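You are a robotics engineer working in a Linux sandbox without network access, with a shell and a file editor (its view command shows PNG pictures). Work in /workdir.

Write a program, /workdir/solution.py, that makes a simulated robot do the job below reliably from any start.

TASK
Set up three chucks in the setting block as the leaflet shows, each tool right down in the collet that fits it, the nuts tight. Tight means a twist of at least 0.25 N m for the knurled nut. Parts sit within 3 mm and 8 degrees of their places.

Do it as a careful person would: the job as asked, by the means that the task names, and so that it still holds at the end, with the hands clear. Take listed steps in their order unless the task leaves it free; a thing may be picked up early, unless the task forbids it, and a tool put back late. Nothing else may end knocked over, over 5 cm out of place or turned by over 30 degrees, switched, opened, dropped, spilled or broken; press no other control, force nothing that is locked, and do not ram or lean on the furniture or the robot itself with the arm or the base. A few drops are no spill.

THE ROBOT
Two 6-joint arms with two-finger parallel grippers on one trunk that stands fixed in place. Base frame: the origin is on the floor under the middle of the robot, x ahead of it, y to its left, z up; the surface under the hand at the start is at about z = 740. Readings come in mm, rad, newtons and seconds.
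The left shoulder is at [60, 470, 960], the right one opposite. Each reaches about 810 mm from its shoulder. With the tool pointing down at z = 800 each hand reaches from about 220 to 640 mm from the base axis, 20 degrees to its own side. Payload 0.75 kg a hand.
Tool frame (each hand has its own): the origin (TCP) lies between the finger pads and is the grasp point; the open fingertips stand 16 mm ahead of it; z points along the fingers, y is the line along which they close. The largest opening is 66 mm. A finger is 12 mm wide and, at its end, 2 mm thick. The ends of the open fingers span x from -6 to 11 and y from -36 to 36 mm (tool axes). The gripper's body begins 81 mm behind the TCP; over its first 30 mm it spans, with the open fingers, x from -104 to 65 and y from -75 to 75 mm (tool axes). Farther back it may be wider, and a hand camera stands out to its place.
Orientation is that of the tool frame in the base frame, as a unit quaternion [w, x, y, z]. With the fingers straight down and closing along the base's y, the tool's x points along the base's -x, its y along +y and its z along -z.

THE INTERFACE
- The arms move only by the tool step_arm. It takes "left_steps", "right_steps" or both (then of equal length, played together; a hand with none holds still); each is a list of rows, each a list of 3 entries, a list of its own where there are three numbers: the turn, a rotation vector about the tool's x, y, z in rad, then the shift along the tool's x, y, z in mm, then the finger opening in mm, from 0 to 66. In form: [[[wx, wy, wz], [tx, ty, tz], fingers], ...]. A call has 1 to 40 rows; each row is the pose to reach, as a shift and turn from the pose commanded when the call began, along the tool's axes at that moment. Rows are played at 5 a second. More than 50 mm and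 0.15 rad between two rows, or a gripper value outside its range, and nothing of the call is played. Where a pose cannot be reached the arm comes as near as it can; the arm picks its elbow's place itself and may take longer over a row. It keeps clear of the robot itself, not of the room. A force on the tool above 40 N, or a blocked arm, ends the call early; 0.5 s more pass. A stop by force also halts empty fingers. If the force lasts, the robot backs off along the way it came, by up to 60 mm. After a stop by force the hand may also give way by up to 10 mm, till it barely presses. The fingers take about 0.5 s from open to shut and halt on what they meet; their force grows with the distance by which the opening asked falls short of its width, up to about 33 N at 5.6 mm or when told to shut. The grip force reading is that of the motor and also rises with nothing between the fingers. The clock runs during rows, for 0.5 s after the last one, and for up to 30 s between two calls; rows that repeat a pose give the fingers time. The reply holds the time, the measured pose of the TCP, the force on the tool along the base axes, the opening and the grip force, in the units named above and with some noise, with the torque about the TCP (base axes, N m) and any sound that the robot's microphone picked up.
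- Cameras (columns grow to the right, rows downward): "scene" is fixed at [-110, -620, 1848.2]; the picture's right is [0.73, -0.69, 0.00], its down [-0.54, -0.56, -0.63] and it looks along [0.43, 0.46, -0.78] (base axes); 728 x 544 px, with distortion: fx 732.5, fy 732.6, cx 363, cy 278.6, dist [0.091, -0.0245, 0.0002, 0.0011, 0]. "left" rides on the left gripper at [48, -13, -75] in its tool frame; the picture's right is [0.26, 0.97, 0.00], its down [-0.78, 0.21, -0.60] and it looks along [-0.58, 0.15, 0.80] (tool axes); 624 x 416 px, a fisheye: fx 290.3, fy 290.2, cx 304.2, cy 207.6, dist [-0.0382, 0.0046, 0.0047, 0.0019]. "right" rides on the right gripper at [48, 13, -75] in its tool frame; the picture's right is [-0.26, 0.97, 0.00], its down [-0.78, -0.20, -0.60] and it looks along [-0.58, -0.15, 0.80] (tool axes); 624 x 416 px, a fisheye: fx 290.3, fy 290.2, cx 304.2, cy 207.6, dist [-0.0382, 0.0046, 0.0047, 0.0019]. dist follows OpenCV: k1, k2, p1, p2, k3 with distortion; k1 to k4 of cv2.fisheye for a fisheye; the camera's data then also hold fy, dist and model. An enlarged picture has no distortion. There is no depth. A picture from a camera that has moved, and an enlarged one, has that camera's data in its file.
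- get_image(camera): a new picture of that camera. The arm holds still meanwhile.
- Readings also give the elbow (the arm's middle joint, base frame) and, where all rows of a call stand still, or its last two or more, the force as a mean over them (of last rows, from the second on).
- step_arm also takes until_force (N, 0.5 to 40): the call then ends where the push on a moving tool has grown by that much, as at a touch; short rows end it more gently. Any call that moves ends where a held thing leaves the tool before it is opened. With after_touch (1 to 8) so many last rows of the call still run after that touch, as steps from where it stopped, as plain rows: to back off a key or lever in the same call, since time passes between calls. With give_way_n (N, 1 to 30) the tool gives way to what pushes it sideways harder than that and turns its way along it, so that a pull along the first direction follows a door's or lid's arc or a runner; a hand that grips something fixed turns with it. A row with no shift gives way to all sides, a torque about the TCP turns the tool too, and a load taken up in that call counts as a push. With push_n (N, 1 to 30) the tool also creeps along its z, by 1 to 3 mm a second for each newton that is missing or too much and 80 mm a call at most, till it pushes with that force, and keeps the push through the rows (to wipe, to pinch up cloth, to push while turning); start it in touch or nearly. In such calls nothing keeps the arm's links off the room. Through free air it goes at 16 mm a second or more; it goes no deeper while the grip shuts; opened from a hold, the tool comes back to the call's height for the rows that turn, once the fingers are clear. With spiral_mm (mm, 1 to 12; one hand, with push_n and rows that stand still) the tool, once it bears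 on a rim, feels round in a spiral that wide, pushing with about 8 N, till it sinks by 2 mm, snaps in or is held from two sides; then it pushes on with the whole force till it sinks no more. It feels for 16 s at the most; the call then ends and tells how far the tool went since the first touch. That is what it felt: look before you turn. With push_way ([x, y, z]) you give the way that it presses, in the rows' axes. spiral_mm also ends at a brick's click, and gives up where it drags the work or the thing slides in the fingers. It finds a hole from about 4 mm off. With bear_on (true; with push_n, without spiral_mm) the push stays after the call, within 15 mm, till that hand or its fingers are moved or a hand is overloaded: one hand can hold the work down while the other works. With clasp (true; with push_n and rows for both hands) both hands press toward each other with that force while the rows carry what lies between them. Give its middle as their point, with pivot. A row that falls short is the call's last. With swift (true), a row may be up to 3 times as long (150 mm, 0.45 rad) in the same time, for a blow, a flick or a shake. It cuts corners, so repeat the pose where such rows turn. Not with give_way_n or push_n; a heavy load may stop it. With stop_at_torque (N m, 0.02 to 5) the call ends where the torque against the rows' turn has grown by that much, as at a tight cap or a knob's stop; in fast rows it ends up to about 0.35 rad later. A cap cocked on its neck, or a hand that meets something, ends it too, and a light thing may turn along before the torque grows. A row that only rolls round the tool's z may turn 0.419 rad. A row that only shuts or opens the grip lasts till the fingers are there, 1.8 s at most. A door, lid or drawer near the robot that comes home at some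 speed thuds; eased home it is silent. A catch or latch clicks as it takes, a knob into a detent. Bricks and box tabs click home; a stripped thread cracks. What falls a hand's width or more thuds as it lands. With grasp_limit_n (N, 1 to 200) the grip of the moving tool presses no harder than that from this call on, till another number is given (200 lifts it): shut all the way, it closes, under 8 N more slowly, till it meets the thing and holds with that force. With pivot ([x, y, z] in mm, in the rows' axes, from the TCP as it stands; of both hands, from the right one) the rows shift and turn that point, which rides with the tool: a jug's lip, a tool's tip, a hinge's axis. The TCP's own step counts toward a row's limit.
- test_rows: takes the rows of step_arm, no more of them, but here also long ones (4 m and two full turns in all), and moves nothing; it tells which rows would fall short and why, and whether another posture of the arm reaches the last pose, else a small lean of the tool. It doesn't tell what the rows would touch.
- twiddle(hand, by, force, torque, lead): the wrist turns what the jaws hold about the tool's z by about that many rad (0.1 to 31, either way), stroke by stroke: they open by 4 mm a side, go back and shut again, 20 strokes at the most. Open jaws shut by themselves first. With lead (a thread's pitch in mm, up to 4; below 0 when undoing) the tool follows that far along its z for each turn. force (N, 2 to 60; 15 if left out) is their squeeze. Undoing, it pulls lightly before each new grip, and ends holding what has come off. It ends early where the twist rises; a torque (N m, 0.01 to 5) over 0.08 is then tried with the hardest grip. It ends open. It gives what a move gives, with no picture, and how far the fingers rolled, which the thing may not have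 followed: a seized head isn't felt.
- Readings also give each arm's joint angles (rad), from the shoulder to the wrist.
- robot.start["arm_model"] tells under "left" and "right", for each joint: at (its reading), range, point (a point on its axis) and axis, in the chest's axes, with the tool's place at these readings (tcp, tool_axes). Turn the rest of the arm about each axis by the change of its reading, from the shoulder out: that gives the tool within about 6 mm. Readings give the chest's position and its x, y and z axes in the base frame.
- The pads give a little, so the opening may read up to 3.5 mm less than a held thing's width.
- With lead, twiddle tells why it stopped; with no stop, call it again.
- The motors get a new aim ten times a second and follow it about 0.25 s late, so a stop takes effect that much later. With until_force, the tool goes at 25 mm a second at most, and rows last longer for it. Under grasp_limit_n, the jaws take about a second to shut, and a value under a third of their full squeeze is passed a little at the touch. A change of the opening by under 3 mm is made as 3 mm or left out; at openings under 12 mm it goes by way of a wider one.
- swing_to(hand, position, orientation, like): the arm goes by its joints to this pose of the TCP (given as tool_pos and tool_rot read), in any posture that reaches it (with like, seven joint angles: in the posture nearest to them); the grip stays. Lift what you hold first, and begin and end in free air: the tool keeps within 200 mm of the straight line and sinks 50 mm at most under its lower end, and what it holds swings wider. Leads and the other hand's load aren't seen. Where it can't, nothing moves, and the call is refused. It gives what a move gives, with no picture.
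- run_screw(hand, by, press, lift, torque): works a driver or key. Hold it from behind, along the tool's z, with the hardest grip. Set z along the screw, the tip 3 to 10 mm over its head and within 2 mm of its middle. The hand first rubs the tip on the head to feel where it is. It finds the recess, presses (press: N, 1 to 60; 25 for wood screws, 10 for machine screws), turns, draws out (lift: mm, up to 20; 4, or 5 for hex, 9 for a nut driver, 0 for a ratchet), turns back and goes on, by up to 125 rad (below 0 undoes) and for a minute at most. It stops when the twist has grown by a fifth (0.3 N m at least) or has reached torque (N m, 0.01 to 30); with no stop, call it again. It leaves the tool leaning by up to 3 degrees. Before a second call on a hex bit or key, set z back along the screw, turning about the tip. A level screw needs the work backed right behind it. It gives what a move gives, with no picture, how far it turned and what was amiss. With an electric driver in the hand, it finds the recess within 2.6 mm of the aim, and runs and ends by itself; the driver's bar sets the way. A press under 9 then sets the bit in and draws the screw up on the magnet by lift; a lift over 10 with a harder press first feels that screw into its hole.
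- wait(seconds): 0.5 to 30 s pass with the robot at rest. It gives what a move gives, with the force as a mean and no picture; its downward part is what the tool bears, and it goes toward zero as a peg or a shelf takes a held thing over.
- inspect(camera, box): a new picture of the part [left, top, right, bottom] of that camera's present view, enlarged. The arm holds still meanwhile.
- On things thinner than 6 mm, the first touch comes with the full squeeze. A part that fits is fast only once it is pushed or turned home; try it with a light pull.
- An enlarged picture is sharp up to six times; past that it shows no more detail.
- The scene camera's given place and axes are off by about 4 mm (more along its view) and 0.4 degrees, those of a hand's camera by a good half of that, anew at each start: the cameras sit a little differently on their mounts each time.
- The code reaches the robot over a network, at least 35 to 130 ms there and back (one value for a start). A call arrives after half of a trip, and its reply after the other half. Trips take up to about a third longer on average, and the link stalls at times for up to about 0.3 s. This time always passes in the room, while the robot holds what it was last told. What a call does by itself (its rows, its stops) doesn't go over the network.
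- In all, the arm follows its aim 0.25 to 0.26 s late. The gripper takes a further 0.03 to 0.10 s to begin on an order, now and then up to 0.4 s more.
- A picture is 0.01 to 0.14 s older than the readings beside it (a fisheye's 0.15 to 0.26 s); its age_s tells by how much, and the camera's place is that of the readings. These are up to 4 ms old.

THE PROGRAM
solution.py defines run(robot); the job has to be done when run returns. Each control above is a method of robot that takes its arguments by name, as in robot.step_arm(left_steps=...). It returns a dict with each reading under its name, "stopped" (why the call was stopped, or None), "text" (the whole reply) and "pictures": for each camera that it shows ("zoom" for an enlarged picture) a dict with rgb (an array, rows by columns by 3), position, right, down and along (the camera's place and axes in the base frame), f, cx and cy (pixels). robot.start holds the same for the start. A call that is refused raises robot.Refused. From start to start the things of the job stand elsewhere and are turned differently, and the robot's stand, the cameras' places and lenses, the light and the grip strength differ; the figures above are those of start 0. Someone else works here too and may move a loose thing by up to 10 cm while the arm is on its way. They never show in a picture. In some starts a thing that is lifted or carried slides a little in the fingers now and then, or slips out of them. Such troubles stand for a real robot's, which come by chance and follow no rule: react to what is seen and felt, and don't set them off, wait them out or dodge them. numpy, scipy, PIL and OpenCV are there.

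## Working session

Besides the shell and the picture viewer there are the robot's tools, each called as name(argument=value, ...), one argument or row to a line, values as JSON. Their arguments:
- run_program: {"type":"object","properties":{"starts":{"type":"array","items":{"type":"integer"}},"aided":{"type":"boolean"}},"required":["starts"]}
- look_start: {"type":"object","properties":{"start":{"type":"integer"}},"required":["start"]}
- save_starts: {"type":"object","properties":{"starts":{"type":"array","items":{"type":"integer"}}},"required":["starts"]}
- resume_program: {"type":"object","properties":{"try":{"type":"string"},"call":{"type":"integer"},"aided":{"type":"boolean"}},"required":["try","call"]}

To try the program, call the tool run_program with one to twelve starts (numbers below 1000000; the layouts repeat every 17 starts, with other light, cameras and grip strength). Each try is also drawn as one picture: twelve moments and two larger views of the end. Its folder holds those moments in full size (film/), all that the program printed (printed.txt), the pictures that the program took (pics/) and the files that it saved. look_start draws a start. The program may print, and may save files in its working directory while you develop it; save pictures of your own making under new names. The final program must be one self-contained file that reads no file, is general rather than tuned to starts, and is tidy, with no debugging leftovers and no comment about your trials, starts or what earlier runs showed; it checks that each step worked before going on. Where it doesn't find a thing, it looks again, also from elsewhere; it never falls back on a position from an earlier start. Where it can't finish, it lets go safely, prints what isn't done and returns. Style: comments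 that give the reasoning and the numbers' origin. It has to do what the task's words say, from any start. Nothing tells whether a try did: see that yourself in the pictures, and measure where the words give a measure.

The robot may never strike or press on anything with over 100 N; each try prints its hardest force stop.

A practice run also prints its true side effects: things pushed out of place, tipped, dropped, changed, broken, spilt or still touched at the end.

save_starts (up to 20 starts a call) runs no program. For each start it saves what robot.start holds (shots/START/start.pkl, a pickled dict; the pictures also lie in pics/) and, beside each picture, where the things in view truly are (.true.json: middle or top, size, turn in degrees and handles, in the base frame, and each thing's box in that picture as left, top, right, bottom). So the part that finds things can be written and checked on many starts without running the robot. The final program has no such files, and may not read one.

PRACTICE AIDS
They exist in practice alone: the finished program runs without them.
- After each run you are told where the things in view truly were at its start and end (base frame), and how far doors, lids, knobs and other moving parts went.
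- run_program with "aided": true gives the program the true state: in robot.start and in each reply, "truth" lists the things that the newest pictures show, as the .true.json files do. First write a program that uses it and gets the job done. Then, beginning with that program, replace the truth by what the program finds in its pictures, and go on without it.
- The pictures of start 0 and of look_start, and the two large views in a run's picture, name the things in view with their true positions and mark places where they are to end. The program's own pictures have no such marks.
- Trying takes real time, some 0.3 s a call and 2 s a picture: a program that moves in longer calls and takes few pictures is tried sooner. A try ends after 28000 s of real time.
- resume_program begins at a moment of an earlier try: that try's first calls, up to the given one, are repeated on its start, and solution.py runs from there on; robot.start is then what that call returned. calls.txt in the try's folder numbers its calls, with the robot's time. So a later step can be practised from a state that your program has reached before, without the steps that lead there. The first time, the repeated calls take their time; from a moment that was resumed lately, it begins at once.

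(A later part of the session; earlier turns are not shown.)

```bash
cd /workdir; cat src/e_survey.py src/f_plan.py src/g_calibrate.py
```

```text
# -------------------------------------------------------------------- survey

# The part of the bench that the arms can work on.
BENCH_LOW, BENCH_HIGH = np.array([210.0, -490.0]), np.array([690.0, 390.0])
BENCH_CORNERS = np.array([(x, y, z) for x in (BENCH_LOW[0], BENCH_HIGH[0])
                          for y in (BENCH_LOW[1], BENCH_HIGH[1]) for z in (TABLE, TABLE + 70)])
# The tool block's three holes: along it, and how high their floors are.
TOOL_HOLES = [frame(p=(0, y, 6)) for y in (-55, 0, 55)]


class Survey:
    """Finds things anywhere on the bench in one picture."""

    CELL = 40.0

    def __init__(self, picture):
        self.picture = picture
        spots = self.spots(12.0)
        spots = spots[picture.shows(picture.project(spots))]
        self.grain = Grain(picture, picture.scale(spots.mean(0)))
        # The bench's middle is mostly bare, so the median there is its colour in this light.
        self.bare = np.median(self.colours(spots[np.argsort(length(spots - (450, -30, TABLE)))[:600]]), 0)

    @staticmethod
    def spots(step):
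        x, y = (np.arange(a + step / 2, b, step) for a, b in zip(BENCH_LOW, BENCH_HIGH))
        return np.stack(np.meshgrid(x, y, [TABLE], indexing="ij"), -1)[:, :, 0]

    def colours(self, P):
        return 2 * np.log(self.picture.sample(self.picture.soft, self.picture.project(P)))

    def tone(self, P):
        """Lightness and warmth (red over blue) at points, as logs against the bare bench."""
        colour = self.colours(P) - self.bare
        return colour.mean(-1), colour[..., 0] - colour[..., 2]

    def looks_right(self, thing):
        """Tell steel, black, gold, wood and the grey block apart; edges alone can mistake them."""
        shape = thing.shape
        if isinstance(shape, Slab):
            top = np.c_[grid(0.4, 0.1, np.eye(2)) * shape.half * 2, np.full(64, shape.height)]
            warmth = np.median(self.tone(apply(thing.pose, top))[1])
            return warmth < -0.2 if shape is BLOCK else warmth > 0.15
        if shape in TOOLS:
            # 67 mm up are the edge finder's red band, the reamer's gold flutes, the test bar's black head.
            facing = unit(apply(inverse(thing.pose), self.picture.eye) * [1, 1, 0])
            band = apply(thing.pose, grid(2, 1, np.eye(3)) + 6 * facing + 67 * UP)
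            red, green, blue = self.colours(band).mean(0) - self.bare
            kind = 2 if red < -1.05 else 1 if green - blue > 0.6 else 0
            return shape is TOOLS[kind] and (kind > 0 or red - green > 0.25)
        light, warmth = np.median(self.tone(apply(thing.pose, shape.points * [0.85, 0.85, 1])), 1)
        return light < -0.6 if shape is NUT else light > -0.75 and warmth < 0.3

    def cells(self, behind):
        """The middles of the cells in view, up to x = behind."""
        spots = self.spots(self.CELL).reshape(-1, 3)
        return spots[(spots[:, 0] < behind + self.CELL / 2) & self.picture.shows(self.picture.project(spots))]

    def unexplained(self, cells, known):
        """Those cells that show edges of something other than the known things."""
        spots = self.spots(3.0) + 8 * UP
        pixels = self.picture.project(spots)
        hidden = ~self.picture.unhidden(spots.reshape(-1, 3), known).reshape(spots.shape[:2])
        edgy = (length(self.picture.sample(self.grain.lie, pixels)) > 0.4) & self.picture.shows(pixels)
        edgy = spots[edgy & (cv2.dilate(np.uint8(hidden), np.ones((5, 5))) == 0)]
        return [cell for cell in cells if (np.abs(edgy - cell).max(1) < 0.7 * self.CELL).sum() > 12]

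    def places(self, group, poses, cells, step):
        """The best place of a group of things in each cell and pose, best first."""
        shifts, found = grid(self.CELL / 2, step), []
        for cell in cells:
            for pose in poses:
                pose = shifted(pose, cell)
                E = self.picture.edges_of([Thing(t.shape, pose @ t.pose) for t in group])
                if len(E) >= 15:
                    scores = self.grain.score(E, shifts)
                    found.append((scores.max(), shifted(pose, shifts[scores.argmax()])))
        return [pose for _, pose in sorted(found, key=lambda f: -f[0])]

    def slab(self, shape, yaws, known, riders=(), any_colour=False):
        """Find a block by its colour first and then by its edges and those of its riders."""
        spots = self.spots(10.0) + shape.height * UP
        warmth = self.tone(spots)[1]
        likely = self.picture.shows(self.picture.project(spots)) & (warmth < -0.2 if shape is BLOCK else warmth > 0.15)
        group = [Thing(shape, np.eye(4))] + list(riders)
        # A block is narrow: a wide field of its colour is something else.
        likely = likely.astype(np.float32)
        peak = cv2.blur(likely, (5, 5)) - cv2.blur(likely, (25, 25))
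        fits = []
        for cell in np.unique((spots[(peak > 0.35) | any_colour][:, :2] - BENCH_LOW) // self.CELL, axis=0):
            middle = np.r_[BENCH_LOW + (cell + 0.5) * self.CELL, TABLE]
            if all(thing.distance(middle + 20 * UP) > 0 for thing in known):
                pose = self.places(group, [standing(0, 0, 0, a) for a in yaws], [middle], 2.5)[:1]
                fits += [Fit([self.picture], [Thing(t.shape, T @ t.pose) for t in group],
                             doubts(4, 4, yaw=0.04), (4, 2, 1, 1), known) for T in pose]
        for fit in sorted(fits, key=lambda f: -f.good):
            thing = Thing(shape, fit.poses[0])
            # The riders only stand in for tools that may be there, so the block has to convince alone.
            fit = Fit([self.picture], [thing], doubts(2, 2, yaw=0.02), (2, 1, 1), known)
            if fit.share > 0.65 if any_colour else fit.share > 0.45 and self.looks_right(thing):
                return Thing(shape, fit.poses[0])
        return None

    def tools_in(self, tool_block, shapes):
        """Those of the tools that stand in the block's holes."""
        found, around = [], [tool_block]
        for shape in shapes:
            fits = []
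            for hole in TOOL_HOLES:
                poses = seek(self.picture, shape, [tool_block.pose @ hole], grid(5, 1), 0.7, around)
                fits.append(best_fit(self.picture, shape, poses[:2], doubts(1.5, 1.5), (1.5, 1), around))
            fits = [f for f in fits if f.share > 0.4 and self.looks_right(Thing(shape, f.poses[0]))]
            found += [Thing(shape, max(fits, key=lambda f: f.merit).poses[0])] if fits else []
        return found

    def parts(self, shapes, count, known, behind, lying=False, doubted=()):
        """Up to count new parts of these like shapes, each as the shape that fits it best.

        doubted: places where a closer look has failed to show such a part.
        """
        typical, cells = shapes[len(shapes) // 2], self.cells(behind)
        poses, doubt = [np.eye(4)], doubts(4, 4)
        if lying:
            # At half a step's yaw the part's ends are 2 mm off, which the blur forgives.
            yaws = np.linspace(0, 2 * np.pi, int(typical.height * 0.8), endpoint=False)
            poses, doubt = frame(spin(2, yaws)) @ typical.lying, doubts(4, 4, 0, 0.02, 0.02, 0.06)
            cells = self.unexplained(cells, known)
        likely = (Thing(typical, pose) for pose in self.places([Thing(typical, np.eye(4))], poses, cells, 2.0))
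        found = []
        for guess in islice((t for t in likely if has_room(t, known) and self.looks_right(t)), 30):
            fits = [Fit([self.picture], [Thing(s, guess.pose)], doubt, (2, 1, 1), known) for s in shapes]
            fit = max(fits, key=lambda f: f.good)
            thing = Thing(fit.things[0].shape, fit.poses[0])
            # Something that is mostly hidden could be borrowing the edges of what hides it.
            misses = sum(length(place - thing.middle) < 20 for place in doubted)
            if fit.share > 0.55 and fit.good >= 25 and misses < 2 and self.looks_right(thing):
                found.append((fit.merit * 0.4 ** misses, thing))
        chosen = []
        for _, thing in sorted(found, key=lambda f: -f[0]):
            if len(chosen) < count and has_room(thing, chosen):
                chosen.append(thing)
        return chosen

    def still_shows(self, part, others):
        """Whether a part is where it is thought to be."""
        fit = Fit([self.picture], [part], doubts(2, 2, 1, 0.01, 0.01, 0.02), (2, 1, 1), others)
        return fit.share > 0.6 and self.looks_right(Thing(part.shape, fit.poses[0]))

    def news(self, earlier, explained):
        """The picture, masked to what has changed since an earlier survey and is none of the explained things."""
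        picture = copy(self.picture)
        changed = length(cv2.GaussianBlur(picture.soft - earlier.picture.soft, (0, 0), 1.5)) > 0.07
        # Slivers come from the parked arms, which never stop at quite the same place.
        mask = cv2.dilate(cv2.morphologyEx(np.uint8(changed), cv2.MORPH_OPEN, np.ones((5, 5))), np.ones((9, 9)))
        for thing in explained:
            outline = cv2.convexHull(np.int32(picture.project(thing.points)))
            cv2.fillConvexPoly(mask, outline, 0)
            cv2.polylines(mask, [outline], True, 0, 9)
        picture.mask = mask
        return picture

    def strays(self, shape, news):
        """For each patch of new edges, the poses in which a part could make them, the likeliest first.

        A fallen part may rest on or against anything, so it is tried in every direction.
        How far along the line of sight it lies is left open.
        """
        spots = self.spots(2.0) + 25 * UP
        pixels = news.project(spots)
        edgy = np.float32(length(news.sample(Grain(news, 0.5).lie, pixels)) > 0.35) * news.shows(pixels)
        step = 4 / np.hypot(shape.radius, shape.height / 2)
        turns = np.concatenate([spin(2, np.linspace(0, 2 * np.pi, 1 + int(2 * np.pi * np.sin(lean) / step), False))
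                                @ spin(1, lean) for lean in np.linspace(0, np.pi, int(np.pi / step))])
        for _ in range(4):
            mass = cv2.GaussianBlur(edgy, (0, 0), 8)
            if mass.max() < 0.04:
                return
            spot = spots.reshape(-1, 3)[mass.argmax()]
            edgy *= length(spots - spot) > 40
            poses = frame(turns, spot - turns[:, :, 2] * shape.height / 2)
            poses = seek(news, shape, poses, grid(32, 2, across(spot - news.eye)), 1.3)[:150]
            say("patch", spot, mass.max())
            yield [pose for pose in poses if self.looks_right(Thing(shape, pose))][:40]


def bore_of(picture, collet):
    """The radius of a collet's bore; its edge shows 0.6 mm farther out, on the chamfer."""
    radii = np.arange(4.5, 9.6, 0.25)
    grain = Grain(picture, 0.25 * picture.scale(collet.middle))
    scores = [grain.score(apply(collet.pose, round_edges(r, 39, 30)), grid(0.75, 0.5)).max() for r in radii]
    return radii[np.argmax(np.convolve(scores, np.ones(3), "same"))] - 0.6


def yaw_scores(picture, body, others, yaws):
    """How well a body's shank agrees with a picture, turned by each of the yaws."""
    grain, scores = Grain(picture, 0.3 * picture.scale(body.middle)), []
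    for yaw in yaws:
        turned = Thing(BODY, body.pose @ standing(0, 0, 0, yaw))
        E = picture.edges_of([turned], others)
        E = E[apply(inverse(turned.pose), E[:, 2])[:, 2] < BODY.SHANK_LENGTH - 1]
        scores.append(grain.score(E, grid(0.75, 0.5)).max() * len(E) / (len(E) + 10) if len(E) else 0.0)
    return np.array(scores)


def has_room(thing, others):
    P = apply(thing.pose, np.vstack([thing.shape.points, thing.shape.points * [0.5, 0.5, 1]]))
    return all(other.distance(P).min() > -4 and length(other.middle - thing.middle) > 24 for other in others)


class Leaflets:
    """The sheets that lean behind the work, their feet at x = foot."""

    LEAN = 63 * DEG

    def __init__(self, foot):
        self.foot = foot

    def distance(self, P):
        return (self.foot - P[..., 0]) * np.sin(self.LEAN) + (P[..., 2] - TABLE) * np.cos(self.LEAN)


class Clutter(Leaflets):
    """Whatever else stands on the bench: all that isn't bare, and the leaflets behind."""

    STEP = 4.0
    HEIGHT = 38.0         # the neighbouring kits' nearest things are lower than this

    def __init__(self, survey, block, known):
        picture, spots = survey.picture, survey.spots(self.STEP)
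        light, warmth = survey.tone(spots)
        hidden = ~picture.unhidden(spots.reshape(-1, 3), known).reshape(light.shape)
        seen = picture.shows(picture.project(spots)) & ~cv2.dilate(np.uint8(hidden), np.ones((7, 7))).astype(bool)
        bare = seen & (np.abs(warmth) < 0.17) & (light > -0.9) & (light < 0.35)
        front = np.flatnonzero(bare.mean(1) > 0.15)[0]
        foreign = cv2.morphologyEx(np.uint8(seen & ~bare), cv2.MORPH_OPEN, np.ones((3, 3)))
        foreign[:front + 4] = 0
        self.gaps = cv2.distanceTransform(1 - foreign, cv2.DIST_L2, 5) * self.STEP
        # The leaflet's foot is where the bare bench ends behind the block.
        x, y = block.pose[:2, 3]
        behind = (spots[:, 0, 0] > x + 100)[:, None] & (np.abs(spots[0, :, 1] - y) < 150)
        covered = np.flatnonzero((foreign * behind).sum(1) > 0.5 * (seen * behind).sum(1) + 5)
        super().__init__(spots[covered[0], 0, 0] - self.STEP if len(covered) else BENCH_HIGH[0])

    def distance(self, P):
        cell = np.clip((P[..., :2] - BENCH_LOW) // self.STEP, 0, np.array(self.gaps.shape) - 1).astype(int)
        beside, above = self.gaps[cell[..., 0], cell[..., 1]] - self.STEP / 2, P[..., 2] - TABLE - self.HEIGHT
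        return np.minimum(np.maximum(beside, above), super().distance(P))


# ------------------------------------------------------------------ planning

CASE_POINTS = Gripper.case_points()


class Bench:
    """All that the hand has to keep clear of."""

    FAR = 28.0            # clearances beyond this are all the same
    STAND = (186, 830)    # front and top of the beam that carries the arms, as test_rows draws them

    def __init__(self, things, clutter=None):
        self.things, self.clutter = list(things), clutter

    def besides(self, *things):
        return [t for t in self.things if t not in things]

    def distance(self, P, without=()):
        found = np.minimum(np.minimum(P[:, 2] - TABLE, self.FAR), (P[:, [0, 2]] - self.STAND).max(1))
        if self.clutter:
            found = np.minimum(found, self.clutter.distance(P))
        things = [t for t in self.things if t not in without and t.in_hand is None and not t.lost]
        low = np.flatnonzero(P[:, 2] < TABLE + 150 + self.FAR)
        Q = P[low]
        for thing in things:
            reach = np.hypot(thing.shape.radius, thing.shape.height / 2) + self.FAR
            near = low[((Q - thing.middle) ** 2).sum(1) < reach ** 2]
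            found[near] = np.minimum(found[near], thing.distance(P[near]))
        return found

    def clearance(self, poses, points, without=()):
        """For each pose, the least distance of some points in its frame from anything."""
        found = [np.zeros(0)]
        for first in range(0, len(poses), 200):
            T = poses[first:first + 200]
            P = points @ np.swapaxes(T[:, :3, :3], 1, 2) + T[:, None, :3, 3]
            found.append(self.distance(P.reshape(-1, 3), without).reshape(len(T), -1).min(1))
        return np.concatenate(found)

    def hand_clearance(self, poses, opening, without=()):
        # The case is less well known than the fingers, and thin things can poke between its points.
        return np.minimum(self.clearance(poses, Gripper(opening).finger_points(), without),
                          self.clearance(poses, CASE_POINTS, without) - 4)

    def awkwardness(self, side, tools, opening, rise, without=()):
        """A cost for working at each of the tool poses and rising from it; infinite where it can't be done."""
        room = np.min([joint_room(backward(side, shifted(tools, up * UP))) for up in (0, rise / 2, rise)], 0)
        clear = np.zeros(room.shape)
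        # Heights are known better than places, and the fingertips work close above things.
        clear[room > 0] = self.hand_clearance(shifted(tools[room > 0], 4 * UP), opening, without)
        # The straighter the elbow and the flatter the hand, the more the hand scatters and yields.
        straight = np.maximum(1.3 - backward(side, tools)[..., 2], 0)
        cost = (3 * np.maximum(1 - room / 0.25, 0) ** 2 + 5 * np.maximum(1 - clear / 10, 0) ** 2
                + 1.5 * straight ** 2 + 0.3 * (np.arccos(-tools[..., 2, 2].clip(-1, 1)) / (30 * DEG) - 0.8) ** 2)
        return np.where(clear > 3, cost, np.inf)

    def route(self, arm, goal, opening=None):
        """Legs of joint angles to the goal: up by the shoulder as far as needed, across, down."""
        start, held = arm.joints, arm.held
        lifts = np.array([0, 0.04, 0.08, 0.14, 0.22, 0.32, 0.45, 0.6])
        best, roomiest = None, 0.4
        for up, down in sorted(((a, b) for a in lifts for b in lifts), key=sum):
            corners = [start, start - [0, up, 0, 0, 0, 0], goal - [0, down, 0, 0, 0, 0], goal]
            legs = [np.linspace(a, b, 2 + int(np.abs(b - a).max() / 0.02))
                    for a, b in zip(corners, corners[1:]) if np.any(a != b)]
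            poses = forward(arm.side, np.concatenate(legs))
            room = self.hand_clearance(poses, opening or arm.gap)
            if held:
                room = np.minimum(room, self.clearance(poses, apply(held.in_hand, held.shape.points)))
            # Near its ends a route may be as tight as they are. On the way the arm trails by up
            # to 12 mm, and a part may also slide down in the fingers.
            way = np.r_[0, np.cumsum(length(np.diff(poses[:, :3, 3], axis=0)))]
            wanted = np.minimum(room[0] + 0.2 * way, room[-1] + 0.2 * (way[-1] - way)) - 1.5
            wanted = np.minimum(wanted, 23 if held else 15)
            share = 1 + ((room - wanted) / np.maximum(wanted, 5)).min()
            if share >= 1:
                return legs
            if share > roomiest + 0.02:
                best, roomiest = legs, share
        return best

    def travel(self, arm, goal, opening=None):
        if not arm.aim_known:
            arm.swing(arm.joints)
        legs = self.route(arm, goal, opening)
        if legs is None:
            raise Trouble("no free way for the %s arm" % arm.side)
        for leg in legs:
            arm.glide(leg, speed=150 if arm.held else 220, opening=opening)


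def park_joints(side):
    """Beside the trunk, out of the scene camera's way and of the other arm's."""
    sign = 1 if side == "left" else -1
    return backward(side, frame(hand_axes(-sign * 60 * DEG, 0), (130, sign * 230, 1080)))


class Hold:
    """How a shape is gripped: the point z of its axis lies ahead of the TCP, between the pads.

    Heading and tilt of a grasp count in the part's frame; rise is how far the hand lifts.
    """

    HEADINGS = np.arange(0, 360, 5) * DEG

    def __init__(self, z, ahead, width, rise=40.0, tilts=(0, 70)):
        self.z, self.ahead, self.width, self.rise = z, ahead, width, rise
        self.opening = min(width + 16.0, WIDE_OPEN)
        self.tilts = np.arange(tilts[0], tilts[1] + 1, 5) * DEG
        self.grasps = self.grasp(*np.meshgrid(self.HEADINGS, self.tilts))

    def grasp(self, heading, tilt):
        """The tool's pose in the part's frame. The pads' middle is 2.5 mm off the tool's z."""
        return frame(hand_axes(heading, tilt), (0, 0, self.z)) @ frame(p=(-2.5, 0, -self.ahead))

    def slide(self, part):
        """How far a held part is from where this hold should have it."""
        return length(apply(part.in_hand, self.z * UP) - (2.5, 0, self.ahead))


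# The heights keep the fingertips some 3 mm above the bench, the block or the collet.
HOLDS = {BODY: Hold(49, 4, 42), NUT: Hold(12.5, 9, 50),
         TOOLS[0]: Hold(68, 4, 13, 48), TOOLS[1]: Hold(72, 4, 14, 48), TOOLS[2]: Hold(70, 4, 20, 48)}
HOLDS.update({shape: Hold(32, 9, 32) for shape in COLLETS})
# The thinner a lying part, the nearer to the fingertips it has to be taken. The
# steepest tilts are for one that stands on its head.
LYING_HOLDS = {BODY: Hold(46, 8, 42, tilts=(20, 150)), NUT: Hold(12.5, 9, 50, tilts=(20, 150)),
               TOOLS[0]: Hold(67, 13, 13, tilts=(30, 130)), TOOLS[1]: Hold(67, 13, 14, tilts=(30, 130)),
               TOOLS[2]: Hold(68, 11, 20, tilts=(30, 130))}
LYING_HOLDS.update({shape: Hold(31, 10, 32, tilts=(20, 150)) for shape in COLLETS})


# --------------------------------------------------------------- calibration

# Standard deviations of Arm.error: joint offsets, then the camera's seat (shift, turn).
ARM_DOUBT = np.r_[0.015, 0.015, 0.02, 0.04, 0.04, 0.04, 2, 2, 2, 0.004, 0.004, 0.004]


def view_joints(arm, bench, point, count, distances=(220, 270, 340)):
    """Up to count postures, as unlike as may be, from which the hand camera sees a point past the fingers."""
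    bearing = np.arctan2(*(point - SHOULDER[arm.side])[1::-1])
    heading, tilt, roll, far = (v.ravel() for v in np.meshgrid(
        np.arange(-60, 61, 15) * DEG, np.arange(0, 61, 10) * DEG, np.array([-30, 0, 30]) * DEG, distances))
    R = hand_axes(bearing + heading, tilt) @ spin(2, roll)
    poses = frame(R, point - R @ arm.seat[:3, 3] - far[:, None] * (R @ unit(np.array([-0.1, 0, 1]))))
    q = backward(arm.side, poses)
    fine = joint_room(q) > 0.12
    fine[fine] = bench.hand_clearance(poses[fine], WIDE_OPEN) > 20
    q, far = q[fine], far[fine]
    chosen = [int(np.argmin(length(q - q.mean(0)) + far / 100))] if len(q) else []
    while len(chosen) < min(count, len(q)):
        chosen.append(int(np.argmax(length(q[:, None] - q[chosen]).min(1) / far)))
    return q[chosen]


class Sighting:
    """The setting block as one hand picture shows it."""

    def __init__(self, arm, picture, block, slack):
        self.arm, self.picture = arm, picture
        sight = unit(block.middle - picture.eye)
        rolled = [motion(np.r_[0, 0, 0, a * DEG * sight], block.middle) @ block.pose for a in range(-8, 9, 2)]
        self.fit(seek(picture, BLOCK, rolled, grid(slack, 2, across(sight)), 1.2)[:3], (5, 3, 2, 1, 0.6))

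    def fit(self, poses, reaches):
        picture = self.picture
        fit = best_fit(picture, BLOCK, poses, doubts(10, 10, 10, 0.06, 0.06, 0.06), reaches)
        self.sound = fit.share > 0.6 and fit.good > 40
        self.seen = inverse(picture.pose) @ fit.poses[0] @ frame(p=(0, 0, BLOCK.height / 2))
        # Besides the fit's own doubt, the arm's links yield by some tenths of a mm.
        scatter = np.diag(np.repeat([0.25, 0.001], 3) ** 2)
        self.root = np.linalg.cholesky(np.linalg.inv(np.linalg.inv(fit.information + 1e-6 * np.eye(6)) + scatter)).T

    def misfit(self, error, block_pose):
        return self.root @ difference(self.arm.camera(self.picture.read, error) @ self.seen,
                                      block_pose @ frame(p=(0, 0, BLOCK.height / 2)))


def adjust(arms, block, guess, sightings):
    """Set the arms' errors and the block's pose so that all sightings agree."""
    def unpacked(u):
        errors = {arm: u[3 + 12 * k:15 + 12 * k] * ARM_DOUBT for k, arm in enumerate(arms)}
        return errors, guess @ standing(10 * u[0], 10 * u[1], 0, 0.02 * u[2])

    def misfits(u):
        errors, pose = unpacked(u)
        return np.concatenate([u] + [s.misfit(errors[s.arm], pose) for s in sightings if s.sound])

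    errors, block.pose = unpacked(least_squares(misfits, np.zeros(3 + 12 * len(arms)), loss="soft_l1", f_scale=2.5).x)
    for arm in arms:
        arm.error = errors[arm]


def calibrate(arms, block):
    """Learn where the hands truly are from their pictures of the bolted block."""
    # Nothing else is known yet: keep above the tallest tool and short of the leaflet.
    bench = Bench([Thing(Slab("bench", 2000, 2000, 115), standing(500, 0))], Leaflets(block.pose[0, 3] + 110))
    guess, sightings = block.pose, []
    for arm in arms:
        own = []
        for q in view_joints(arm, bench, block.middle, 14):
            if bench.route(arm, q) is None:
                continue
            bench.travel(arm, q)
            own.append(Sighting(arm, arm.eye.take(), block, 24 if any(s.sound for s in own) else 60))
            adjust(arms, block, guess, sightings + own)
            if sum(s.sound for s in own) == 7:
                break
        if sum(s.sound for s in own) < 4:
            raise Trouble("the %s hand's camera does not find the setting block" % arm.side)
        sightings += own
        bench.travel(arm, park_joints(arm.side))
    for s in sightings:
        s.picture.pose = s.arm.camera(s.picture.read)
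        s.fit([block.pose], (2, 1, 0.6))
    adjust(arms, block, guess, sightings)
```

```bash
cd /workdir; cat src/h_job.py
```

```text
# ------------------------------------------------------------------- the work

# The leaflet's chucks T1 to T3, each from the bottom up.
CHUCKS = [(BODY, collet, tool, NUT) for collet, tool in zip(COLLETS, TOOLS)]
LIKE_PARTS = [([NUT], 3), ([BODY], 3), (COLLETS, 3)] + [([tool], 1) for tool in TOOLS]


class Workplace:
    """The arms and what is known of the bench; it keeps that knowledge up to date."""

    def __init__(self, robot):
        self.arms = [Arm(robot, side) for side in ("right", "left")]
        self.scene = Camera(robot)
        self.block = self.first_survey = None
        self.first_things = []
        self.bench = Bench([])
        self.stacks = [[], [], []]
        self.misses = []          # tool poses at which a part could not be taken
        self.doubted = []         # places where a part was thought to be and was not

    def prepare(self):
        """Find the setting block, and bring both hands and the scene camera to agree on it."""
        for arm in self.arms:
            arm.swing(park_joints(arm.side))
        yaws = np.arange(-12, 13, 2) * DEG
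        self.block = (Survey(self.scene.take()).slab(BLOCK, yaws, [])
                      or Survey(self.scene.mosaic(BENCH_CORNERS, 1.2)).slab(BLOCK, yaws, [], any_colour=True))
        if not self.block:
            raise Trouble("the setting block is not in sight")
        calibrate(self.arms, self.block)
        self.bench = Bench([self.block])
        view, block = self.scene.view, self.block
        picture = self.scene.take(apply(block.pose, BLOCK.outline(BLOCK.height)[:, 0]), 25)
        shift = (seek(picture, BLOCK, [block.pose], grid(30, 1.5), 1.0)[0] - block.pose)[:3, 3]
        doubt = doubts(3, 3, 5, 0.005, 0.005, 0.005, view.pose[:3, :3])
        fit = Fit([picture], [block], doubt, (3, 2, 1, 0.6), pivot=view.eye,
                  start=np.r_[np.linalg.solve(doubt[:3, :3], shift), 0, 0, 0])
        view.pose = inverse(fit.move) @ view.pose

    def socket(self, k):
        """The pose of a body that is home in socket k, a little deeper if anything."""
        return self.block.pose @ frame(p=(0, BLOCK.SOCKETS[k], BLOCK.height + 1 - BODY.SHANK_LENGTH))

    def on_block(self, thing):
        return any(length((thing.pose - self.socket(k))[:2, 3]) < 15 for k in range(3))

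    def park(self, but=None):
        for arm in self.arms:
            if arm is not but and np.abs(arm.joints - park_joints(arm.side)).max() > 0.1:
                self.bench.travel(arm, park_joints(arm.side), None if arm.held else WIDE_OPEN)

    def find(self, shape):
        """The part of this shape to fit next. It looks again if need be, at last with the hands."""
        if not self.spares(shape) or self.disturbed():
            self.survey()
        if not self.spares(shape):
            self.search(shape)
        if not self.spares(shape):
            raise Trouble("no %s is in sight" % shape.name)
        # One that is stuck in a chuck or has fallen onto the block is in the way and comes
        # first. Else from left to right, as the sockets go.
        return max(self.spares(shape), key=lambda t: (self.on_block(t) or t.middle[2] > TABLE + 45, t.pose[1, 3]))

    def spares(self, shape):
        return [t for t in self.bench.things if t.shape is shape and not t.lost and t not in sum(self.stacks, [])]

    def disturbed(self):
        """Whether a loose thing has left its place, as far as the arms leave the bench in view."""
        if any(thing.lost for thing in self.bench.things):
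            return True
        picture = self.scene.take()
        grain, links = Grain(picture, 0.5), np.vstack([arm.links() for arm in self.arms])
        for thing in self.bench.things:
            beside = length(np.cross(links - thing.middle, unit(picture.eye - thing.middle))).min()
            if beside > 100 + thing.shape.radius and not self.on_block(thing):
                E = picture.edges_of([thing], self.bench.besides(thing))
                # A thing in its place scores 0.35 or more, the bare bench 0.15 at most.
                if len(E) > 15 and grain.score(E, grid(6, 1.5)).max() < 0.22:
                    say("GONE", thing.shape.name, thing.middle, grain.score(E, grid(6, 1.5)).max())
                    return True
        return False

    def missing(self, shapes, count):
        """Those of some like shapes that are still to be found, and how many."""
        have = [t.shape for t in self.bench.things if t.shape in shapes]
        return [s for s in shapes if len(shapes) == 1 or s not in have], count - len(have)

    def survey(self):
        """Find anew all that stands or lies loose on the bench."""
        self.park()
        survey, before = Survey(self.scene.mosaic(BENCH_CORNERS, 1.6)), self.bench
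        kept = [t for t in before.things if not t.lost
                and (self.on_block(t) or isinstance(t.shape, Lathe) and survey.still_shows(t, before.besides(t)))]
        bench = self.bench = Bench(kept)
        self.add_blocks(survey)
        # A block that is not found again is more likely hidden than gone.
        bench.things += [t for t in before.things if isinstance(t.shape, Slab) and self.missing([t.shape], 1)[1]]
        bench.clutter = Clutter(survey, self.block, bench.things)
        if self.first_survey:
            self.hunt(survey)
        self.add_parts(survey, self.doubted)
        bench.clutter = Clutter(survey, self.block, bench.things)
        self.name_collets([t for t in bench.things if t.shape in COLLETS and t not in kept])
        if not self.first_survey:
            self.first_survey, self.first_things = survey, [copy(t) for t in bench.things]
        say("survey", [(t.shape.name[:8], *np.round(t.middle[:2]).tolist()) + (() if t.upright else ("lying",)) for t in bench.things if t not in kept])

    def add_blocks(self, survey):
        """Add the wooden blocks, and the tools that stand in theirs, as far as they are missing."""
        things, yaws = self.bench.things, np.arange(0, 180, 3) * DEG
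        for shape, riders in ((TOOL_BLOCK, [Thing(TOOLS[1], hole) for hole in TOOL_HOLES]), (CHUCK_BLOCK, [])):
            if self.missing([shape], 1)[1]:
                things += filter(None, [survey.slab(shape, yaws, things, riders)])
        for tool_block in [t for t in things if t.shape is TOOL_BLOCK]:
            things += survey.tools_in(tool_block, self.missing(TOOLS, 3)[0])

    def add_parts(self, survey, doubted=()):
        """Add those missing parts that stand or lie on the bench."""
        things = self.bench.things
        # The leaflet's drawings of the parts must not be taken for parts.
        behind = max(self.bench.clutter.foot - 30, self.block.pose[0, 3] + 105)
        for lying in (False, True):
            for like in LIKE_PARTS:
                shapes, count = self.missing(*like)
                if count > 0:
                    things += survey.parts(shapes, count, things, behind, lying, doubted)

    def hunt(self, survey):
        """Look for missing parts wherever the bench has changed since the first survey."""
        for like in LIKE_PARTS:
            for _ in range(self.missing(*like)[1]):
                shapes = self.missing(*like)[0]
                moved = [t for t in self.bench.things if all(length(t.middle - f.middle) > 4 for f in self.first_things)]
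                patches = survey.strays(shapes[len(shapes) // 2], survey.news(self.first_survey, moved))
                part = next(filter(None, (self.pin_down(shapes, poses) for poses in patches if poses)), None)
                if part is None:
                    break
                self.bench.things.append(part)

    def pin_down(self, shapes, poses):
        """Find with a hand's camera which of the scene camera's guesses is right, and how high it lies."""
        typical, things = shapes[len(shapes) // 2], self.bench.things
        middle = Thing(typical, poses[0]).middle
        # The line of sight, scaled so that it counts heights; they go from the bench to above the block.
        sight = middle - self.scene.view.eye
        sight, bottom = sight / sight[2], TABLE - middle[2]
        poses = [shifted(pose, (bottom + height) * sight) for height in (15, 35, 55, 75) for pose in poses]
        shifts = (np.arange(-10, 10, 1.2)[:, None, None] * sight + grid(3, 2, across(sight))).reshape(-1, 3)
        ends = middle + (bottom + np.array([[10], [80]])) * sight
        arm = min(self.arms, key=lambda a: length(middle - SHOULDER[a.side]))
        self.park(but=arm)
        for q in view_joints(arm, self.bench, ends.mean(0), 2, (190, 220, 260)):
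            self.bench.travel(arm, q, WIDE_OPEN)
            picture = arm.eye.take(ends, 45)
            doubt, reaches = doubts(2, 2, 2, 0.05, 0.05, 0.05), (3, 2, 1.5, 1, 0.6, 0.5)
            fit = best_fit(picture, typical, seek(picture, typical, poses, shifts, 1.0)[:15], doubt, reaches, things)
            fit = max((Fit([picture], [Thing(s, fit.poses[0])], doubt, reaches, things) for s in shapes), key=lambda f: f.good)
            part = Thing(fit.things[0].shape, fit.poses[0])
            say("pinned", part.shape.name, part.middle, lean_of(part.pose) / DEG, fit.good, fit.seen)
            sketch(picture, [fit], "pinned")
            if fit.share > 0.55 and fit.good > 20 and part.points[:, 2].min() > TABLE - 6 and has_room(part, things):
                if lean_of(part.pose) < 6 * DEG and part.pose[2, 3] < TABLE + 5:
                    part.pose = standing(*part.middle[:2], TABLE, yaw_of(part.pose))
                return part
        return None

    def search(self, shape):
        """Look over the bench with the hands' cameras, which see past what hides it from the scene camera."""
        for arm, ys in zip(self.arms, ((-330, -100), (50, 260))):
            self.park(but=arm)
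            for point in [np.array([x, y, TABLE]) for y in ys for x in (350, 560)]:
                for q in view_joints(arm, self.bench, point, 1):
                    self.bench.travel(arm, q, WIDE_OPEN)
                    survey = Survey(arm.eye.take())
                    self.add_blocks(survey)
                    self.add_parts(survey)
                if self.spares(shape):
                    return

    def name_collets(self, collets):
        """Tell newly found collets apart by their bores; a lying one is what is left over."""
        shapes = [s for s in COLLETS if s not in [t.shape for t in self.bench.besides(*collets)]]
        bores = {}
        for collet in [t for t in collets if t.upright and len(shapes) > 1]:
            picture = self.scene.take(collet.middle[None])
            collet.pose = Fit([picture], [collet], doubts(2, 2, 1), (1.5, 1, 0.6), self.bench.besides(collet)).poses[0]
            bores[collet] = bore_of(picture, collet)
        say("bores", list(bores.values()))
        names = min(permutations(shapes, len(collets)),
                    key=lambda order: sum((bores.get(t, s.bore) - s.bore) ** 2 for t, s in zip(collets, order)))
        for collet, shape in zip(collets, names):
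            collet.shape = shape

    def locate(self, arm, part, slack):
        """Find a resting part within slack of its place; returns the hand's picture, or None."""
        others = self.bench.besides(part)
        picture = arm.eye.take(part.points, slack + 3)
        plumb = lean_of(part.pose) < 2 * DEG
        poses = [motion(np.r_[z * UP, a * UP], part.middle) @ part.pose
                 for z in (-2.5, 0, 2.5) for a in ([0] if plumb else np.arange(-4, 5) * 0.03)]
        doubt = doubts(2, 2, 2, 0.006, 0.006) if plumb else doubts(2, 2, 2, 0.03, 0.03, 0.03)
        poses = [part.pose] + seek(picture, part.shape, poses, grid(slack, 0.7), 0.7, others)[:4]
        fit = best_fit(picture, part.shape, poses, doubt, (2.5, 1.5, 1, 0.7, 0.5, 0.4), others)
        say("locate", part.shape.name, fit.poses[0][:3, 3] - part.pose[:3, 3], fit.good, fit.seen)
        if fit.share < 0.5:
            sketch(picture, [fit], "unfound")
            return None
        part.pose = fit.poses[0]
        if part.shape is BODY:
            self.read_yaw(picture, part)
        return picture

    def read_yaw(self, picture, body):
        """Turn a body's pose so that its flats lie as the picture shows them, if it shows them clearly."""
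        others, yaws = self.bench.besides(body), np.arange(0, 180, 3) * DEG
        scores = yaw_scores(picture, body, others, yaws)
        best = yaws[scores.argmax()]
        rival = scores[np.abs(wrapped(yaws - best, np.pi)) > 15 * DEG].max()
        say("yaw", round(wrapped(best, np.pi) / DEG), "%.3f %.3f" % (scores.max(), rival))
        if scores.max() > 0.1 and scores.max() > 1.12 * rival:
            body.pose = body.pose @ standing(0, 0, 0, wrapped(best, np.pi))
            doubt = doubts(0.3, 0.3, 0.3, 0.002, 0.002, 0.025, body.pose[:3, :3])
            body.pose = Fit([picture], [body], doubt, (1, 0.5, 0.4), others).poses[0]
            body.yaw_known = True

    def look_in_hand(self, arm, also=np.zeros((0, 3)), fresh=False):
        """Measure how the part sits in the fingers; fresh: they have only just shut on it.
        Returns the picture, which also takes in some points, or None if it doesn't show the part."""
        part, others = arm.held, self.bench.besides(arm.held)
        part.pose = arm.held_pose
        picture = arm.eye.take(np.vstack([part.points, part.points - (0 if fresh else 18) * UP, also]), 4)
        part.pose, tcp, pinch = arm.held_pose, arm.pose[:3, 3], arm.pose[:3, 1]
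        ahead = unit(np.cross(pinch, part.pose[:3, 2]))
        along = np.cross(ahead, pinch)
        axes = np.stack([ahead, pinch, along], 1)

        def turned(axis, most):
            return [motion(np.r_[0, 0, 0, a * DEG * axis], tcp) @ part.pose for a in range(-most, most + 1, 2)]

        def worth(fit):
            """One picture tells little about depth, so the farther a fit strays, the better it has to be."""
            move = fit.poses[0] @ inverse(part.pose)
            sideways, _, slide = np.abs((apply(move, tcp) - tcp) @ axes)
            swivel = abs(turn_of(move[:3, :3]) @ pinch) / DEG
            return fit.merit / (1 + min(0.03 * slide, 0.1) + min(0.04 * (sideways + swivel), 0.5))

        if fresh:
            # The shutting fingers push it over the bench and set it parallel to themselves.
            doubt = doubts(1.5, 1.5, 0.7, 0.01, 0.01, 0.01)
            searches = [(doubt, turned(ahead, 6), grid(5, 0.5))]
        else:
            # Between flat pads it can only slide along them and swivel about the line that joins them.
            doubt, wide = doubts(1, 0.2, 1, 0.002, 0.02, 0.002, axes), doubts(1, 1, 1, 0.01, 0.02, 0.01, axes)
            shifts = grid(40, 1.0, [ahead, along])
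            searches = [(doubt, [part.pose], np.arange(-40, 12, 0.5)[:, None] * along),
                        (wide, turned(pinch, 4), grid(3, 0.5, [ahead, along])),
                        (wide, turned(pinch, 32), shifts[(np.abs(shifts @ ahead) < 8) & (shifts @ along < 12)])]
        fits = [Fit([picture], [part], doubt, (1, 0.5, 0.4), others, tcp)]
        for doubt, poses, shifts in searches:
            fits += [Fit([picture], [Thing(part.shape, pose)], doubt, (1.5, 1, 0.5, 0.4), others, tcp)
                     for pose in seek(picture, part.shape, poses, shifts, 0.5, others)[:3]]
        fit = max(fits, key=worth)
        say("in hand", part.shape.name, fresh, *[x for f in (fits[0], fit, max(fits, key=lambda f: f.merit)) for x in ((difference(f.poses[0], part.pose).reshape(2, 3) @ axes * [[1], [57]]).ravel().round(1), "%d/%d" % (f.good, f.seen))])
        if fit.share < 0.55:
            sketch(picture, [fit], "unheld")
            return None
        part.pose = fit.poses[0]
        if part.shape is BODY and not part.yaw_known:
            self.read_yaw(picture, part)
        part.in_hand = inverse(arm.pose) @ part.pose
        return picture

    def align(self, picture, things, about):
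        """The small motion that brings the block and what is on it to where a picture shows them."""
        fit = Fit([picture], things, doubts(2, 2, 0.5, 0.002, 0.002, 0.004), (2, 1, 0.5, 0.4),
                  self.bench.besides(*things), about)
        say("align", fit.doubt @ fit.u * [1, 1, 1, 57, 57, 57], fit.good, fit.seen)
        return fit.move if fit.share > 0.3 else np.eye(4)

    def look_on_block(self, arm, part, seat):
        """Measure a part that should be at a seat against what is under it; tells whether it is seen."""
        under = [t for t in self.bench.besides(part) if self.on_block(t) and not t.lost]
        part.pose = seat
        picture = arm.eye.take(part.points, 14)
        picture.pose = inverse(self.align(picture, under, seat[:3, 3])) @ picture.pose
        others = self.bench.besides(part)
        poses = [seat] + seek(picture, part.shape, [seat], np.arange(-6, 35, 0.4)[:, None] * UP, 0.4, others)[:2]
        fit = best_fit(picture, part.shape, poses, doubts(0.5, 0.5, 2, 0.02, 0.02), (1.5, 1, 0.5, 0.4), others)
        say("SEATED", part.shape.name, difference(fit.poses[0], seat) * [1, 1, 1, 57, 57, 57], fit.good, fit.seen)
        sketch(picture, [fit], "seated")
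        part.pose = fit.poses[0]
        return fit.share > 0.5
```

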